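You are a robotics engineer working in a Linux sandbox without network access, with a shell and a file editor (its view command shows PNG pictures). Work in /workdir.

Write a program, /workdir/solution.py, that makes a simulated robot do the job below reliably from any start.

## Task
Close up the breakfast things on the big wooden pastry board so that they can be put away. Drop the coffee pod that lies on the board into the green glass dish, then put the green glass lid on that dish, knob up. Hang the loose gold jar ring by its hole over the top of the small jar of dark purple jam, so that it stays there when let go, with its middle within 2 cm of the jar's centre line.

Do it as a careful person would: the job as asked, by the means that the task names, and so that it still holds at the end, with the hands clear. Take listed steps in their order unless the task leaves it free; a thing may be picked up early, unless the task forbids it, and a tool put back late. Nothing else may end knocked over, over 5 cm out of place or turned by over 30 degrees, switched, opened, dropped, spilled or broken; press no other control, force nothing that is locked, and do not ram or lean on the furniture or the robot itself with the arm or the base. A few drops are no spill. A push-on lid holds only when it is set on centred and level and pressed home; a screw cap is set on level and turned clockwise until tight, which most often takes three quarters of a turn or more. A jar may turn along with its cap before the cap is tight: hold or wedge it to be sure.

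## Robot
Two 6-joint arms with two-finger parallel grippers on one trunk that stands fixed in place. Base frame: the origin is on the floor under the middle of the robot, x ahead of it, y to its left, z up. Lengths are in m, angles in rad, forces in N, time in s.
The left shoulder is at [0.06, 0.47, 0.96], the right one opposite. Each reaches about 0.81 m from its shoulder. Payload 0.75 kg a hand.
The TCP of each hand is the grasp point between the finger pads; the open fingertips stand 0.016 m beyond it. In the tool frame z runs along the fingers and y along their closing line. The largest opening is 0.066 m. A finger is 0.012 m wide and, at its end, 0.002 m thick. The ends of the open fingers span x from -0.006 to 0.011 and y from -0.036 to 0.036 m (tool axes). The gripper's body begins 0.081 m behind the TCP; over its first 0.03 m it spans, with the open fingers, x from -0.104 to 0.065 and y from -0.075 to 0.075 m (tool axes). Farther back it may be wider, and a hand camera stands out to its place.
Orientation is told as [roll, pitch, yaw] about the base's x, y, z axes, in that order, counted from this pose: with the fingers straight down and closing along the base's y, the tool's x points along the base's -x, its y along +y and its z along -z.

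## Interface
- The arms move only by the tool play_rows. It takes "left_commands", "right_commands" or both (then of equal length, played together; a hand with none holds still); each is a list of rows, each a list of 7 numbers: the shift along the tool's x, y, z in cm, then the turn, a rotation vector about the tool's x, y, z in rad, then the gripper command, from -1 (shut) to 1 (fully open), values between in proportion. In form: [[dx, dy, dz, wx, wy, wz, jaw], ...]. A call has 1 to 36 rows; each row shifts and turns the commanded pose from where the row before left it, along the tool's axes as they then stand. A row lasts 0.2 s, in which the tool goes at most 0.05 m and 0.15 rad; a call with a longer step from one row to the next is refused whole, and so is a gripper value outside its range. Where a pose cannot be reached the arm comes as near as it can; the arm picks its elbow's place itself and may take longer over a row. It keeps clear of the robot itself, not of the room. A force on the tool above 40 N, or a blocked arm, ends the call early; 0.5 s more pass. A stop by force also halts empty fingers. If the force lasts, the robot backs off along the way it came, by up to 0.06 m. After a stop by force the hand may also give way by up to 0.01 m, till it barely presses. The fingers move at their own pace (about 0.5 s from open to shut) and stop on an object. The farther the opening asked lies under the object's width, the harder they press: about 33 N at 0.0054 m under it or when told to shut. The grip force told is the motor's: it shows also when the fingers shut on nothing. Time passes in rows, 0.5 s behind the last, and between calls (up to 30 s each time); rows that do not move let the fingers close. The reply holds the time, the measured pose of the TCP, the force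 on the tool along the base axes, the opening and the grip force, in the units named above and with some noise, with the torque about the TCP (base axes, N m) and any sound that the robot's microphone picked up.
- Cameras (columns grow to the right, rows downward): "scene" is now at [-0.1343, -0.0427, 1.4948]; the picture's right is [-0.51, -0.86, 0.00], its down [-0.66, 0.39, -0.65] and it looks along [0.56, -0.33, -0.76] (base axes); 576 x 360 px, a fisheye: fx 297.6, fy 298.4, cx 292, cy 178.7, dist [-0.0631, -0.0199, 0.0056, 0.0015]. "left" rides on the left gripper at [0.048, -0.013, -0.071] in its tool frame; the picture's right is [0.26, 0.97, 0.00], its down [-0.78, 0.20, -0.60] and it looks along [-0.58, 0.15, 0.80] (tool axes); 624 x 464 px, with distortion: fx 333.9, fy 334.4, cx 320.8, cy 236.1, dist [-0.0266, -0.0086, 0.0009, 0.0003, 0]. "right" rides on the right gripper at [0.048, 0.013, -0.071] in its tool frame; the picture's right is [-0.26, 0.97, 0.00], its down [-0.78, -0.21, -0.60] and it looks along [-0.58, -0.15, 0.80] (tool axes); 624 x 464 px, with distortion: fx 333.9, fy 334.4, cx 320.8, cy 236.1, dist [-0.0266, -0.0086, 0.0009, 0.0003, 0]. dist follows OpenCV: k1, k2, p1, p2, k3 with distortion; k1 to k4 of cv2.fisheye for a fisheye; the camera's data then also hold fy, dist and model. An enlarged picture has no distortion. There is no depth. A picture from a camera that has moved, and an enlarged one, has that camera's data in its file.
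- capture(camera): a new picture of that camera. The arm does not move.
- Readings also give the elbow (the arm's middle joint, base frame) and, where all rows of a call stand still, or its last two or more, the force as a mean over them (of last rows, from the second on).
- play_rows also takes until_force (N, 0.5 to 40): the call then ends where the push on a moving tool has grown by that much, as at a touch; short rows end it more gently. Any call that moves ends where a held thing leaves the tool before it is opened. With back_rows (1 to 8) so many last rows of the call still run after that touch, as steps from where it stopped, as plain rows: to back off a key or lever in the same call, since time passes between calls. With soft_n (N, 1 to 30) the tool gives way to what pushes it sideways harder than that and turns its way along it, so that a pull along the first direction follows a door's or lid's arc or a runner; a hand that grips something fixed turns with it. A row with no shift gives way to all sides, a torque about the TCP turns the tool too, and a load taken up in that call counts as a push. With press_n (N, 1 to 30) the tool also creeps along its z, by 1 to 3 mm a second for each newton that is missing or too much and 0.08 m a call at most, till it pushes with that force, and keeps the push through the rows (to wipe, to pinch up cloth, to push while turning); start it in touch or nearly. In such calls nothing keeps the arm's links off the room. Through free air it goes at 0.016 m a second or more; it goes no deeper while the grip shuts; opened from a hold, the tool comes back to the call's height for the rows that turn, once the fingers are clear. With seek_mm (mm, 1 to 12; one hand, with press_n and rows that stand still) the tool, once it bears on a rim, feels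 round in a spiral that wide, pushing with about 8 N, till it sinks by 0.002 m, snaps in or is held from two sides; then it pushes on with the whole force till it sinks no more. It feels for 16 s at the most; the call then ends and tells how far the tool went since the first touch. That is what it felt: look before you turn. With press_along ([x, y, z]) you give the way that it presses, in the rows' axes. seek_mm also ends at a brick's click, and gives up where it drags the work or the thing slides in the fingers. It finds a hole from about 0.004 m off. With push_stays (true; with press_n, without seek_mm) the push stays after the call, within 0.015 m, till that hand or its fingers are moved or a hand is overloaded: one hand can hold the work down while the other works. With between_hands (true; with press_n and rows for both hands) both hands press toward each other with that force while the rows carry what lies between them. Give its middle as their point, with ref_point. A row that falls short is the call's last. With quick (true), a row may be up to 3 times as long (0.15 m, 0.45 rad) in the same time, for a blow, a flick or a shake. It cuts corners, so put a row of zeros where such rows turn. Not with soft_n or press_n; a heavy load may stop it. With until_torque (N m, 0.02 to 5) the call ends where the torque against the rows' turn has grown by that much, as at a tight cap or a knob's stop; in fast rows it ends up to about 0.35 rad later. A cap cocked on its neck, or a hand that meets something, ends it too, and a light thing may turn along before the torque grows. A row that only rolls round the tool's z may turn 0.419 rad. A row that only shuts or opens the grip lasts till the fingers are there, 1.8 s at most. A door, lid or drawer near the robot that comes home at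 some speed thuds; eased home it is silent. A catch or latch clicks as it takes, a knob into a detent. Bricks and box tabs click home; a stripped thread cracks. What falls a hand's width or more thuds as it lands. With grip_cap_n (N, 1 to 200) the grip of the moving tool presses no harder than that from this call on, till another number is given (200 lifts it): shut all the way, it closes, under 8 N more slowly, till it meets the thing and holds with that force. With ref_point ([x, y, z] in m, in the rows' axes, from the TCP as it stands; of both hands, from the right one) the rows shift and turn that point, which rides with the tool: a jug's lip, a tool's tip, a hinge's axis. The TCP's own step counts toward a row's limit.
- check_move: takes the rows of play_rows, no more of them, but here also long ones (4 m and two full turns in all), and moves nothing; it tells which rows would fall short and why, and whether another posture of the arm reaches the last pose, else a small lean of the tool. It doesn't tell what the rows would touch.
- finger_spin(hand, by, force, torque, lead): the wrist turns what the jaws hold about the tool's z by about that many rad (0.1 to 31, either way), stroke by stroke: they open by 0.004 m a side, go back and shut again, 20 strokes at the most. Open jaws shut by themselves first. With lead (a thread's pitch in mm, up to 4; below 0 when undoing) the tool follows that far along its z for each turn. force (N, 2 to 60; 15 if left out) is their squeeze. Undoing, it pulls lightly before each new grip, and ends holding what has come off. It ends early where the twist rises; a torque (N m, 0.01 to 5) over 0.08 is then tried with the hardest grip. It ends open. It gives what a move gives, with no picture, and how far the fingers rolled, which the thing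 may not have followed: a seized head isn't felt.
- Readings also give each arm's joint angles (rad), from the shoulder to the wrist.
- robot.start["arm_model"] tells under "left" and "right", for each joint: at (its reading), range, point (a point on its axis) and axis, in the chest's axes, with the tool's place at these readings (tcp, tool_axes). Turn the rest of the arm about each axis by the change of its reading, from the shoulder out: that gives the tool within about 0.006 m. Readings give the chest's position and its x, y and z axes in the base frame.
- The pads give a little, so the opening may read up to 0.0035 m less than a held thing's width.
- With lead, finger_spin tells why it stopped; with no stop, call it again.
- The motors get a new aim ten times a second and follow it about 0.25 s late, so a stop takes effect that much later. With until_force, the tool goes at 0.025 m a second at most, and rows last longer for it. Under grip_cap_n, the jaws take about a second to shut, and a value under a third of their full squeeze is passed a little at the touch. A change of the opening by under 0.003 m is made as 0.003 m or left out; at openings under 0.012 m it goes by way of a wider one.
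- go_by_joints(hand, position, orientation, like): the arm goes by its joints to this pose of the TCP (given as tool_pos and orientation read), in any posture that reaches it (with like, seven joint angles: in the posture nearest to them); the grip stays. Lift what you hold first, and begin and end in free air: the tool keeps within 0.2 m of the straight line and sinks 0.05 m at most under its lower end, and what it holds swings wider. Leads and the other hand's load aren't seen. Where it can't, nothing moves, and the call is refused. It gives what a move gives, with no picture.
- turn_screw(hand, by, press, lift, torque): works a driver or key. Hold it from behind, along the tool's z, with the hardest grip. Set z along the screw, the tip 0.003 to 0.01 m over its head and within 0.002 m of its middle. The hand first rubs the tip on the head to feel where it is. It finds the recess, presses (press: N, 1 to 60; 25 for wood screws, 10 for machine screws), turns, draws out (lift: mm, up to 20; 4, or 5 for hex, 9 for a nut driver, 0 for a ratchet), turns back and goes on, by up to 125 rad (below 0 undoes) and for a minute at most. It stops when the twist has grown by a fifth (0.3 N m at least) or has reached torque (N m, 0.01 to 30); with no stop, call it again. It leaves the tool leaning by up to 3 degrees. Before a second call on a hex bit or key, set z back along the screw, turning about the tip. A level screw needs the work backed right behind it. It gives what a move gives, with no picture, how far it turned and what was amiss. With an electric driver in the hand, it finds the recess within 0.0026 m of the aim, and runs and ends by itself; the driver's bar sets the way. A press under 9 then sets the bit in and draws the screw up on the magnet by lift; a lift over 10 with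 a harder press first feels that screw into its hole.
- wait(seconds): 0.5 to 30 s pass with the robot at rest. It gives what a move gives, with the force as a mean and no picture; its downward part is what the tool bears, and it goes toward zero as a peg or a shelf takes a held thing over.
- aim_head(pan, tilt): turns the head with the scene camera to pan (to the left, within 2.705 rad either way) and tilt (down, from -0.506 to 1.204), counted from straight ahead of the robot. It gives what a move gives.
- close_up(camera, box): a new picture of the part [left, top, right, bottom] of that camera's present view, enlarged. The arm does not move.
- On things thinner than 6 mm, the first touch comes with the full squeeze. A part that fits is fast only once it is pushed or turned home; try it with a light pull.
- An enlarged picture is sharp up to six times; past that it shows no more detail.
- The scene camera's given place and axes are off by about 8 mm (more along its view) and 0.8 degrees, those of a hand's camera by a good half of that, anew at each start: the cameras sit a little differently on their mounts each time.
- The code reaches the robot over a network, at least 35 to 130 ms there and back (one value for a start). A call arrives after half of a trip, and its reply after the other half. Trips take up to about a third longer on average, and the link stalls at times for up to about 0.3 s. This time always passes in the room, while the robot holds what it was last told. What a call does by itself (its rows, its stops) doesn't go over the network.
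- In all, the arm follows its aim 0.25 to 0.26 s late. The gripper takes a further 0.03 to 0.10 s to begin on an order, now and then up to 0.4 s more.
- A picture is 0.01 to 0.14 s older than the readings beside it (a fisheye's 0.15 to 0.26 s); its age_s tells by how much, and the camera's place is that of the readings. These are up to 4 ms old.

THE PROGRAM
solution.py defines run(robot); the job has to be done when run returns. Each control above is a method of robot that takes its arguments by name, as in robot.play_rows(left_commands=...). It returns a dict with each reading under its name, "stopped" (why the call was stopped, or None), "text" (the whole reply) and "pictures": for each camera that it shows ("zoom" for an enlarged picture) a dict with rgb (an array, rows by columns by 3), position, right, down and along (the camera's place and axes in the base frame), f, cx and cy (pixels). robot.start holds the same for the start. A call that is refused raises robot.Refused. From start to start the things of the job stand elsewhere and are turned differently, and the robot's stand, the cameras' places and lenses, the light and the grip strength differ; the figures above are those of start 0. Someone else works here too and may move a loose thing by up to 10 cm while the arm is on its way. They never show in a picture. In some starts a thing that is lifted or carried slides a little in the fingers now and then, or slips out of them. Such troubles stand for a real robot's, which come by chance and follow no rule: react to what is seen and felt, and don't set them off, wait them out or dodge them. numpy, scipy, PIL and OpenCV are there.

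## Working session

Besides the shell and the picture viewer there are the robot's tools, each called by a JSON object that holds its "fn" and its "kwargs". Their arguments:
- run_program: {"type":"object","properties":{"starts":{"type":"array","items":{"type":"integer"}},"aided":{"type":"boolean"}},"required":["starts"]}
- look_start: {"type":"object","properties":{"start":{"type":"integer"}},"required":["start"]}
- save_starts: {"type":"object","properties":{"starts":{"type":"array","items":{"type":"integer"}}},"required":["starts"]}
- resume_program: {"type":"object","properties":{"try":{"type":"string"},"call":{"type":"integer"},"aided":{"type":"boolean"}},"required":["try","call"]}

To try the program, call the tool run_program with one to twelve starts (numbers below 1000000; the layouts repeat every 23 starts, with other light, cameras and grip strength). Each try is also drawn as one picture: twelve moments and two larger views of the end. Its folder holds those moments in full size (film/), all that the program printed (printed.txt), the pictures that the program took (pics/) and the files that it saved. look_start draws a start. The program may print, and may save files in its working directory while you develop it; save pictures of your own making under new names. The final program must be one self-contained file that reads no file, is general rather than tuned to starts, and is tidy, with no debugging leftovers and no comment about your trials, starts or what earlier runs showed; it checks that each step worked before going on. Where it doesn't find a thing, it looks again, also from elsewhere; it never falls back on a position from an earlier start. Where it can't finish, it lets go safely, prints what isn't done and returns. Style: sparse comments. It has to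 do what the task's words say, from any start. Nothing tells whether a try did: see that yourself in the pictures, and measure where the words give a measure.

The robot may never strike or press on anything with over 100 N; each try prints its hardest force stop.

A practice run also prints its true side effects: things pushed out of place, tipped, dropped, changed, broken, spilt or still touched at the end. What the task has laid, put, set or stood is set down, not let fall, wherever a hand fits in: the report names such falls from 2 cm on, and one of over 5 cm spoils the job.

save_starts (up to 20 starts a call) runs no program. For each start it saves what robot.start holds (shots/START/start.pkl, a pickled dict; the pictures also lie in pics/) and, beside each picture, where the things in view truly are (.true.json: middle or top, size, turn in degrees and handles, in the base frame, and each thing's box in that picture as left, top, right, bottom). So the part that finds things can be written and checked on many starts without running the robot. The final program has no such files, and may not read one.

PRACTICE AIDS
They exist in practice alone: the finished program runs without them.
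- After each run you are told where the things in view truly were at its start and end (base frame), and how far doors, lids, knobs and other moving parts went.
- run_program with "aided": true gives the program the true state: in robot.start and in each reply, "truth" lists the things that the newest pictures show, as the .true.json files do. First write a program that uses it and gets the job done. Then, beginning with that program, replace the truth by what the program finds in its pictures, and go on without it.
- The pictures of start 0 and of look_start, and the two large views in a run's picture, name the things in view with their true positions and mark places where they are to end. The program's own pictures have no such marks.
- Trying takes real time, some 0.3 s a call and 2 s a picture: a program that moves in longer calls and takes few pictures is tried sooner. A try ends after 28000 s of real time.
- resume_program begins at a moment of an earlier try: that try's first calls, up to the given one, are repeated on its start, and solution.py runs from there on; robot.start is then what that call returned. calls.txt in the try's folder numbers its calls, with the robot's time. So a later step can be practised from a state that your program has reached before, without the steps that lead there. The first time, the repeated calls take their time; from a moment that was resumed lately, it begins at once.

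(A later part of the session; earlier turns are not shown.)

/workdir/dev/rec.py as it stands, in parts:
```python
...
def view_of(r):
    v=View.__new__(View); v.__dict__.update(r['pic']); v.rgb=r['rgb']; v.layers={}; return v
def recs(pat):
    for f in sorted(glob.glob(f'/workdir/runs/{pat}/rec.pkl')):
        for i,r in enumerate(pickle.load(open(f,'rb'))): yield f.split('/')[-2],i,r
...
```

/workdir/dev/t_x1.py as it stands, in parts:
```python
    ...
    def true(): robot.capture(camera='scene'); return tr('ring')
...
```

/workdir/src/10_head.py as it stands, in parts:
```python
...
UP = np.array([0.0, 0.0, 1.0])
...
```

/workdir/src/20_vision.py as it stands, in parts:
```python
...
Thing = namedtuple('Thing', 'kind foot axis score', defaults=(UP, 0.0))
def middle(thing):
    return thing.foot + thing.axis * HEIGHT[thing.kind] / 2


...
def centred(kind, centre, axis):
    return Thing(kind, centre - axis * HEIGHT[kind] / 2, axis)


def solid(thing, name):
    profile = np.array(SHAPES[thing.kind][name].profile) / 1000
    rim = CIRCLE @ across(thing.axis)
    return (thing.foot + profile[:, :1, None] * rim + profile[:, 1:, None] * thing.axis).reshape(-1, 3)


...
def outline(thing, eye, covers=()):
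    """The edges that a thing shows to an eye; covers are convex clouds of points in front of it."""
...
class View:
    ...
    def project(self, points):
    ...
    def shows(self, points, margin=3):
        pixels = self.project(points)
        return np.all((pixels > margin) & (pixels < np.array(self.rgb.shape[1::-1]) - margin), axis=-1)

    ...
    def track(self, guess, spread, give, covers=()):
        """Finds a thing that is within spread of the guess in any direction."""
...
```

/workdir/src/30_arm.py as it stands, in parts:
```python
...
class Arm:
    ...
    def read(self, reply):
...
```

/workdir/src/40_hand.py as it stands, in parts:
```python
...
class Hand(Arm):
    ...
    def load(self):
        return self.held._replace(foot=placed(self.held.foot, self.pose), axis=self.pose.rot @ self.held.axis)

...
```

```bash
cd /workdir; cat dev/dbg.py; ls runs | tail -20; tail -30 runs/035_start3/calls.txt | cut -c1-200; cat runs/035_start3/log.txt | tail -40
```

```text
np.set_printoptions(precision=1,suppress=True,linewidth=200)
NAMES={'pod':'coffee pod','ring':'jar ring','jar':'preserve jar','dish':'candy dish','lid':'candy dish lid'}
TR={}; REC=[]; NCALL=[0]
class Spy:
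    def __init__(s,r): s._r=r; s.start=r.start; s.Refused=r.Refused
    def __getattr__(s,n):
        f=getattr(s._r,n)
        def g(**kw):
            NCALL[0]+=1; r=f(**kw)
            for t in r.get('truth') or []: TR[t['name']]=t
            if r.get('stopped'): print('  !!',NCALL[0],n,r['text'][:300])
            return r
        return g
def tr(k):
    t=TR.get(NAMES.get(k)); return None if t is None else np.array(t['centre'])
def desc(t): return f"{t.kind} mid={middle(t)*1000} ax={t.axis[:2]*57.3} sc={t.score:.2f}"+('' if tr(t.kind) is None else f" err={(middle(t)-tr(t.kind))*1000} ttilt={TR[NAMES[t.kind]]['tilt']}")
def ang(R): return np.array([np.arccos(-R[2,2]),np.arctan2(R[1,2],R[0,2])])*57.3
_track=View.track
def track(self,guess,spread,give,covers=()):
    t=_track(self,guess,spread,give,covers)
    REC.append(dict(rgb=self.rgb,pic={k:v for k,v in self.__dict__.items() if k not in('layers','rgb')},guess=tuple(guess),found=tuple(t),covers=list(covers),spread=spread,give=give,truth=TR.get(NAMES.get(t.kind))))
    if VERB: print('   ',len(REC)-1,'hand ' if self.dist is not None else 'scene',desc(t),'d',(middle(t)-middle(guess))*1000)
    return t
View.track=track; VERB=True
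def dump():
    import pickle; pickle.dump(REC,open('rec.pkl','wb'))
027_start1
028_start1
029_start1
030_start1
031_start1
032_start1
033_start1
034_start12
034_start19
034_start3
034_start8
035_start1
035_start12
035_start15
035_start19
035_start21
035_start3
035_start4
035_start6
036_start3
122 116.6 s play_rows
123 116.7 s close_up
124 118.2 s play_rows
125 120.6 s play_rows
126 124.6 s play_rows
127 125.5 s go_by_joints
128 126.5 s play_rows
129 126.6 s close_up
130 126.7 s close_up
131 126.9 s close_up
132 127.1 s close_up
133 127.2 s close_up
134 127.8 s close_up
135 127.9 s close_up
136 128.2 s close_up
137 128.3 s close_up
138 128.5 s close_up
139 128.7 s close_up
140 128.9 s close_up
141 129.1 s close_up
142 129.2 s close_up
143 129.4 s close_up
144 129.7 s close_up
145 129.8 s close_up
146 129.9 s close_up
147 130.1 s close_up
148 130.4 s close_up
149 130.5 s close_up
150 130.6 s close_up
151 130.8 s close_up
    12 hand  lid mid=[ 461.3 -134.9  984.4] ax=[ 1.2 -0.7] sc=0.71 err=[0.3 0.1 1.4] ttilt=0 d [ 2.  -0.9  8.1]
    13 hand  lid mid=[ 462.4 -136.4  985. ] ax=[-0.1 -0.1] sc=0.78 err=[ 1.4 -1.4  2. ] ttilt=0 d [-0.3 -0.7  0.1]
    14 hand  lid mid=[ 461.  -137.2  985.5] ax=[ 0.  -0.1] sc=0.72 err=[ 0.  -2.2  2.5] ttilt=0 d [-1.3 -0.7  0.6]
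    15 hand  lid mid=[ 462.3 -139.6  998.6] ax=[ 0.2 -0.3] sc=0.61 err=[ 2.3 -1.6  1.6] ttilt=0 d [ 1.2  1.9 -1. ]
  w right [45.6 40.3] 0.0258 held [18.2 -0.6 20.4] bias [ 2.7 -2.6  8.8] lean [-0.8 -1.2  0. ]
    16 hand  lid mid=[ 461.    14.2 1072.4] ax=[-0.2  0.3] sc=0.63 err=[ 1.  -1.8  3.4] ttilt=0 d [ 0.1  0.3 -0. ]
    17 scene lid mid=[ 461.1   17.7 1060.9] ax=[ 0.3 -0.3] sc=0.67 err=[ 1.1  1.7 -8.1] ttilt=0 d [ 2.8  0.8 -2.7]
   expect 48 dish mid=[459.9  16.2 960.3] ax=[ 0.2 -0.1] sc=0.78 err=[-1.1  1.2 -6.7] ttilt=0 [ 0.2 -0.1  0. ]
LETGO 88 lid lid [47. 64.] [-2.  1. 82.] 0 0.0256
    18 scene lid mid=[ 458.8   17.7 1042.1] ax=[0.7 0.1] sc=0.67 err=[-0.2  1.7 -6.9] ttilt=0 d [-0.8  1.4 -0.2]
lid [47. 64.] [-2.  1. 82.] 0 -> [-2.  1. 82.] 0 | [-1.  1. 82.] 1 0.67
PICK ring 98
   expect 91 ring mid=[440.2 141.8 935.3] ax=[0. 0.] sc=0.79 err=[-2.8  1.8 -6.7] ttilt=0 [-0.1  0.   0. ]
    19 hand  ring mid=[445.3 142.  944.8] ax=[-0.4 -0.3] sc=0.78 err=[2.3 2.  2.8] ttilt=0 d [-0.6  0.8  1.1]
    20 hand  ring mid=[445.1 142.  944.6] ax=[-0.1  0. ] sc=0.82 err=[2.1 2.  2.6] ttilt=0 d [ 0.4  0.4 -0.4]
    21 hand  ring mid=[445.2 141.9 943.9] ax=[-0. -0.] sc=0.83 err=[2.2 1.9 1.9] ttilt=0 d [ 0.2 -0.1 -0.7]
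    22 hand  ring mid=[451.4 141.8 965.7] ax=[-1.5  3.2] sc=0.88 err=[2.4 0.8 1.7] ttilt=3 d [ 6.8 -6.3  2.3]
  w left [ 40.2 -40.8] 0.002 held [  3.  -31.   15.7] bias [4.8 0.2 8.9] lean [ 1.6 -0.9 -0. ]
    23 hand  ring mid=[ 539.2  130.8 1071.4] ax=[-0.4 -0. ] sc=0.89 err=[-0.8 -0.2  1.4] ttilt=1 d [ 0.3 -0.1  0.2]
    24 scene ring mid=[ 538.5  131.4 1061.7] ax=[-0.1 -0. ] sc=0.74 err=[-1.5  0.4 -8.3] ttilt=1 d [ 4.1  0.7 -0.7]
   expect 92 jar mid=[534.8 131.  973.3] ax=[0.6 0.2] sc=0.73 err=[-1.2  1.  -6.7] ttilt=0 [0.1 0.  0. ]
LETGO 123 ring ring [ 37. -34.] [ 4. -2. 54.] 1 0.0018
ring [ 37. -34.] [ 4. -2. 54.] 1 -> [172. -74. -38.] 0 | None
cov 0.0
PICK ring 135
Setback: there is no room to take the ring
cov 0.0
PICK ring 139
Setback: there is no room to take the ring
cov 0.0
PICK ring 143
Setback: there is no room to take the ring
cov 0.0
PICK ring 147
Setback: there is no room to take the ring
cov 0.0
PICK ring 151
Setback: there is no room to take the ring
cov 0.0
Not done: ring onto jar
```

```bash
cd /workdir; ls runs/036_start3 runs/036_start3/pics runs/036_start3/film; cat dev/m2.py
```

```text
runs/036_start3:
calls.txt
film
film.png
pics
printed.txt
solution.py

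runs/036_start3/film:
00_0s.png
01_11s.png
02_32s.png
03_45s.png
04_58s.png
05_70s.png
06_88s.png
07_101s.png
08_114s.png
09_118s.png
10_123s.png
11_124s.png

runs/036_start3/pics:
142_scene.json
142_scene.png
143_left.json
143_left.png
145_scene.json
145_scene.png
146_left.json
146_left.png
148_scene.json
148_scene.png
149_left.json
149_left.png
151_scene.json
151_scene.png
152_left.json
152_left.png
154_scene.json
154_scene.png
155_left.json
155_left.png
157_scene.json
157_scene.png
158_left.json
158_left.png
import sys,glob,os
from PIL import Image, ImageDraw
# usage: m2.py cols width run:pattern:index ...
cols=int(sys.argv[1]); W=int(sys.argv[2]); ims=[]
for a in sys.argv[3:]:
    r,p,ix=a.split(':'); f=sorted(glob.glob(f'/workdir/runs/{r}/pics/*{p}*.png')) if p!='film' else sorted(glob.glob(f'/workdir/runs/{r}/film/*.png'))
    for i in ix.split(','):
        x=f[int(i)] if i[0]!='n' else [y for y in f if int(os.path.basename(y).split('_')[0])>=int(i[1:])][0]
        im=Image.open(x).convert('RGB')
        if 'left' in x or 'right' in x: im=im.rotate(180)
        im=im.resize((W,int(W*im.height/im.width)),Image.LANCZOS); ImageDraw.Draw(im).text((3,3),r+' '+os.path.basename(x),fill=(0,255,255)); ims.append(im)
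rows=[ims[i:i+cols] for i in range(0,len(ims),cols)]; H=[max(i.height for i in r) for r in rows]
o=Image.new('RGB',(W*cols,sum(H)))
for j,r in enumerate(rows):
    for i,im in enumerate(r): o.paste(im,(i*W,sum(H[:j])))
o.save('/workdir/pics/a.png'); print(o.size)
```

```bash
cd /workdir; python3 dev/m2.py 3 520 036_start3:left:0,1,2,3,4,5
```

```text
(1560, 772)
```

View /workdir/pics/a.png

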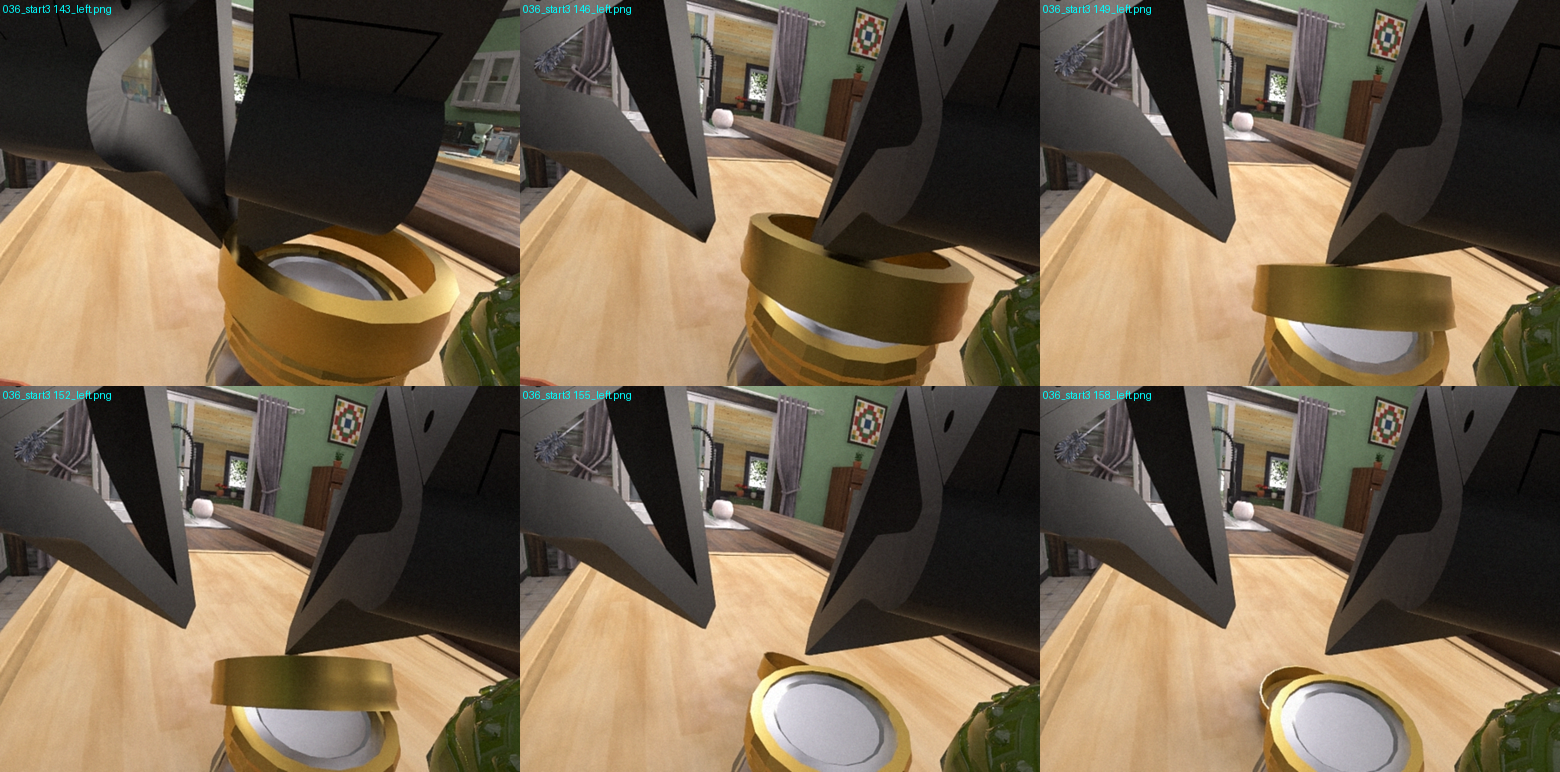

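```bash
cd /workdir; grep -H "^ring \[" runs/*/log.txt runs/*/printed.txt | sed 's#runs/##' | cut -c1-150 | sort -u | awk -F: '!s[substr($1,1,11) $2]++'; cat dev/trials.txt; for d in runs/02[3-9]_start1 runs/03[0-3]_start1; do echo $d; cat $d/printed.txt | cut -c1-260| tail -3; done
```

```text
021_start2/log.txt:ring [ 40. -54.] [ 2.  1. 54.] 1 -> [ 2.  0. 50.] 10
021_start9/log.txt:ring [ 45. -38.] [-1. -1. 55.] 2 -> [-5.  0. 46.] 31
022_start0/log.txt:ring [ 56. -48.] [ 2. -1. 58.] 8 -> [ 1. -6. 45.] 31 | [-9. -5. 49.] 21 0.62
022_start1/log.txt:ring [ 46. -51.] [ 7. -2. 58.] 8 -> [113.  13. -38.] 180 | [-7.  3. 48.] 5 0.62
022_start12/log.txt:ring [ 56. -31.] [ 5. -2. 61.] 7 -> [116.  23. -38.] 180 | [-9. -2. 49.] 4 0.44
022_start19/log.txt:ring [56.  8.] [-111.   56.  -38.] 0 -> [-111.   56.  -38.] 0 | [ -4. -11.  49.] 34 0.32
022_start3/log.txt:ring [ 41. -42.] [ 2. -1. 60.] 10 -> [ 1. -6. 45.] 32 | [-10.  -6.  49.] 20 0.57
022_start8/log.txt:ring [ 41. -41.] [ 2.  2. 61.] 13 -> [-5.  2. 45.] 31 | [-13.  -1.  49.] 45 0.64
035_start1/log.txt:ring [ 44. -37.] [ 4. -2. 54.] 1 -> [ 8.  1. 44.] 32 | None
035_start12/log.txt:ring [ 52. -30.] [ 5. -1. 57.] 5 -> [13. -5. 42.] 40 | [10. -5. 44.] 39 0.72
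035_start15/log.txt:ring [ 52. -37.] [ 0. -2. 58.] 2 -> [-2. -1. 48.] 16 | [-5. -0. 49.] 17 0.86
035_start19/log.txt:ring [ 61. -29.] [ 5. -2. 57.] 5 -> [112. -21. -38.] 180 | None
035_start21/log.txt:ring [ 49. -40.] [ 2. -1. 55.] 3 -> [ 2. -3. 47.] 15 | [ 0. -4. 48.] 25 0.67
035_start3/log.txt:ring [ 37. -34.] [ 4. -2. 54.] 1 -> [172. -74. -38.] 0 | None
035_start4/log.txt:ring [ 49. -40.] [-1. -2. 57.] 1 -> [-5.  1. 45.] 32 | [-9.  1. 46.] 33 0.80
035_start6/log.txt:ring [ 44. -40.] [ 8.  0. 59.] 9 -> [ 8.  1. 44.] 31 | None
15 -3 0 -2 4
15 -3 0 -2 2
runs/023_start1
dict_keys(['stopped', 'text', 'time', 'left_tool_pos', 'left_orientation', 'left_force', 'left_torque', 'left_gripper_width', 'left_finger_force', 'left_joint angles', 'left_elbow', 'right_tool_pos', 'right_orientation', 'right_force', 'right_torque', 'right_g
runs/024_start1
['0', '4', '0', '-1'] low 3.6 lat 0.3 z 57 t 1 | low 9.1 lat -1.7 z 46 t 37 | low -4.6 lat 69.5 z -34 t 1
runs/025_start1
['0', '7', '0', '-1'] low 7.7 lat -1.5 z 55 t 1 | low 13.1 lat -3.5 z 45 t 41 | low 12.6 lat 5.0 z 44 t 40
runs/026_start1
['0', '-6', '0', '-1'] low -7.2 lat -0.7 z 55 t 1 | low -6.6 lat -1.4 z 48 t 22 | low -7.0 lat 0.8 z 44 t 31
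runs/027_start1
['0', '0', '6', '-1'] low -0.7 lat 7.2 z 57 t 1 | low -3.6 lat 12.5 z 43 t 39 | low -3.6 lat 12.5 z 43 t 39
runs/028_start1
['0', '0', '-6', '-1'] low -2.0 lat -5.5 z 55 t 1 | low -1.7 lat -9.1 z 53 t 15 | low 3.2 lat -10.3 z 45 t 37
runs/029_start1
['0', '10', '0', '-1'] low 9.2 lat -0.3 z 54 t 1 | low 18.0 lat 1.6 z 43 t 47 | low 101.0 lat 19.8 z -13 t 121
runs/030_start1
['15', '3', '0', '-1'] low 6.4 lat 0.0 z 54 t 15 | low 15.6 lat -6.7 z 44 t 45 | low 100.9 lat 5.5 z -16 t 130
runs/031_start1
['15', '-2', '0', '-1'] low 0.2 lat 1.4 z 64 t 18 | low 16.4 lat 6.8 z 43 t 47 | low 68.6 lat 23.2 z -13 t 123
runs/032_start1
['15', '-3', '0', '-2', '4'] low -3.9 lat -3.1 z 69 t 16 4.5 | low -4.1 lat 1.9 z 64 t 16 | low -3.0 lat -1.1 z 54 t 0 | low -0.9 lat -2.0 z 47 t 17
runs/033_start1
['15', '-3', '0', '-2', '2'] low -2.5 lat -3.3 z 67 t 16 4.8 | low -2.8 lat 0.3 z 63 t 16 | low -1.6 lat -1.3 z 56 t 5 | low 103.3 lat -24.6 z -23 t 158
```

```bash
cd /workdir; cat dev/t_x1.py dev/rec.py; cat shots/3/pics/*scene.true.json | python3 -c "
import json,sys
d=json.load(sys.stdin)
for t in (d if isinstance(d,list) else d.get('things',d)):
    if 'jar' in str(t): print(t)"
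```

```text
import pickle,os
def run(robot):
    global VERB
    VERB=False
    trials=[l.split() for l in open('/workdir/dev/trials.txt')]; n=int(open('/workdir/dev/count.txt').read()); open('/workdir/dev/count.txt','w').write(str(n+1))
    th,d,e,dz=map(float,trials[n][:4]); th=np.radians(th)
    robot=Spy(robot); job=Job(robot); h=job.hands[0]; h.opening=0.0; h.swing(raised(h.reading,0.005)); h.lean=turn(np.radians([0.6,-2.8,0]))
    h.held=in_tool(centred('ring',placed(np.array([5.9,-30.6,8.5])/1000,h.pose),UP),h.pose)
    job.check_hold(h); job.check_hold(h)
    low=-unit(h.pose.rot[:,2]*[1,1,0]); lat=np.cross(UP,-low)
    axis=np.cos(th)*UP+np.sin(th)*low
    rot=turn(unit(np.cross(h.load().axis,axis))*np.arccos(h.load().axis@axis))@h.pose.rot
    jar=np.array([0.516,0.03,0.98]); goal=jar+(0.054+dz/1000)*UP+low*d/1000+lat*e/1000
    def true(): robot.capture(camera='scene'); return tr('ring')
    def rel(): r=(true()-jar)*1000; return f"low {r@low:.1f} lat {r@lat:.1f} z {r[2]:.0f} t {TR['jar ring']['tilt']}"
    hv=0.004+0.03*np.sin(th); off=true()-middle(h.load())
    h.settle(bringing(h.held,goal-off+(hv+0.008)*UP,rot)); h.settle(bringing(h.held,goal-off+hv*UP,rot),0.0007); off=true()-middle(h.load())
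    h.grip(0.0,grip_cap_n=float(trials[n][4])); z=rel()+f' {h.squeeze}'; h.glide([bringing(h.held,goal-off,rot)],0.002,learn=False); a=z+' | '+rel()
    job.let_go(h); b=rel(); h.glide([backed(h.pose,0.05)],0.006); print(trials[n],a,'|',b,'|',rel())
import pickle,sys,glob,time
exec(''.join(open(f).read() for f in sorted(glob.glob('/workdir/src/*.py'))))
exec(open('/workdir/dev/ds.py').read())
np.set_printoptions(precision=1,suppress=True,linewidth=200)
def view_of(r):
    v=View.__new__(View); v.__dict__.update(r['pic']); v.rgb=r['rgb']; v.layers={}; return v
def recs(pat):
    for f in sorted(glob.glob(f'/workdir/runs/{pat}/rec.pkl')):
        for i,r in enumerate(pickle.load(open(f,'rb'))): yield f.split('/')[-2],i,r
def zooms(pat):
    for f in sorted(glob.glob(f'/workdir/runs/{pat}/zooms.pkl')): yield f.split('/')[-2],pickle.load(open(f,'rb'))
{'name': 'jar ring', 'centre': [0.443, 0.14, 0.942], 'size': [0.069, 0.071, 0.016], 'yaw': 0.0, 'tilt': 0, 'foot_top_z': [0.934, 0.95], 'box': [291, 224, 317, 247]}
{'name': 'preserve jar', 'centre': [0.536, 0.13, 0.98], 'size': [0.07, 0.067, 0.092], 'yaw': 0.0, 'tilt': 0, 'foot_top_z': [0.934, 1.026], 'box': [303, 184, 329, 221]}
```

```bash
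cd /workdir; cat > dev/v11.py <<'E'
exec(open('/workdir/dev/rec.py').read())
import json
ims=[]
last={}
for run,i,r in recs('035*'):
    if r['guess'][0]=='ring' and r['pic']['dist'] is not None and r['truth']['centre'][2]>1.04: last[run]=(i,r)
for run,(i,r) in last.items():
    s=int(run.split('start')[1])
    T={t['name']:t for t in json.load(open(glob.glob(f'/workdir/shots/{s}/pics/*scene.true.json')[0]))}
    jar=np.array(T['preserve jar']['centre']); ring=Thing(*r['found']); v=view_of(r)
    e=middle(ring)-np.array(r['truth']['centre'])
    g=centred('jar',jar+e+np.array([0.003,-0.002,0.002]),UP); cov=r['covers']+[solid(ring,'wall')]
    j=v.track(g,0.009,(0.01,0.01,0.01,0.02),cov); ed=outline(j,v.eye,cov)
    top=j.foot+j.axis*0.092
    print(run,v.shows(ed.points).sum(),'%.2f'%j.score,'rel err',(middle(ring)-top-(np.array(r['truth']['centre'])-jar-0.046*UP))*1000,j.axis[:2]*57.3,'ring err',e*1000,'hover',(middle(ring)-top)*1000)
    im=np.ascontiguousarray(r['rgb']).copy()
    for p in v.project(ed.points): cv2.circle(im,tuple(int(x) for x in p),2,(0,255,255),-1)
    for p in v.project(outline(ring,v.eye,r['covers']).points): cv2.circle(im,tuple(int(x) for x in p),1,(255,0,255),-1)
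    ims.append(cv2.resize(im[::-1,::-1],(468,348)))
while len(ims)%4: ims.append(ims[0]*0)
cv2.imwrite('/workdir/pics/a.png',np.vstack([np.hstack(ims[i:i+4]) for i in range(0,len(ims),4)])[...,::-1])
E
python3 dev/v11.py
```

```text
Traceback (most recent call last):
  File "/workdir/dev/v11.py", line 9, in <module>
    T={t['name']:t for t in json.load(open(glob.glob(f'/workdir/shots/{s}/pics/*scene.true.json')[0]))}
       ~^^^^^^^^
TypeError: string indices must be integers, not 'str'
```

View /workdir/pics/a.png

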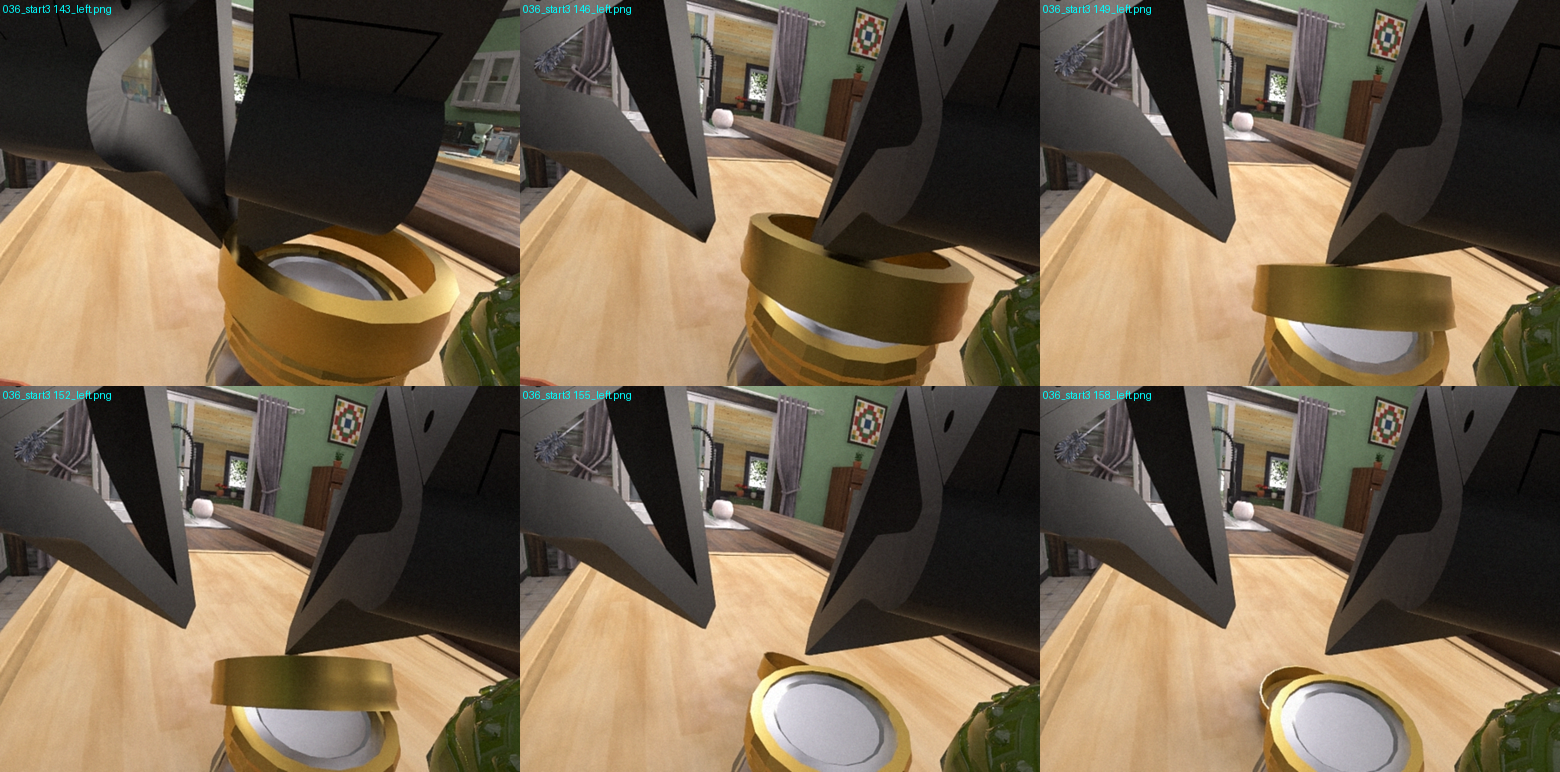

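```bash
cd /workdir; sed -i "s/true.json')\[0\]))}/true.json')[0]))['things']}/" dev/v11.py; python3 dev/v11.py
```

```text
035_start1 16 0.00 rel err [-3.  2. -2.] [0. 0.] ring err [ 1.3  4.3 -2.1] hover [ 3.  7. 43.]
035_start12 18 0.00 rel err [-3.  2. -2.] [0. 0.] ring err [-0.3 -8.3 -3.5] hover [-6.  4. 37.]
035_start15 10 0.00 rel err [-3.  2. -2.] [0. 0.] ring err [ 9.4  1.6 -4.9] hover [-12.  19.  44.]
035_start19 33 0.80 rel err [-1.1 -0.7 -0.1] [-0.1 -0.6] ring err [ 2.7  5.1 -2.6] hover [-6.1  8.3 43.9]
035_start21 17 0.00 rel err [-3.  2. -2.] [0. 0.] ring err [-4.7 -8.8 -1.8] hover [-7.  2. 36.]
035_start3 12 0.00 rel err [-3.  2. -2.] [0. 0.] ring err [-0.8 -0.2  1.4] hover [ 1.  3. 42.]
035_start4 27 0.85 rel err [-2.9  0.2  0.5] [ 0.1 -0. ] ring err [-4.5 -4.7 -0.2] hover [-1.9 -5.8 46.5]
035_start6 29 0.26 rel err [  0.1 -12.4 -13.7] [-0. -0.] ring err [-6.1 -7.4 -5.3] hover [ -0.9 -12.4  24.3]
```

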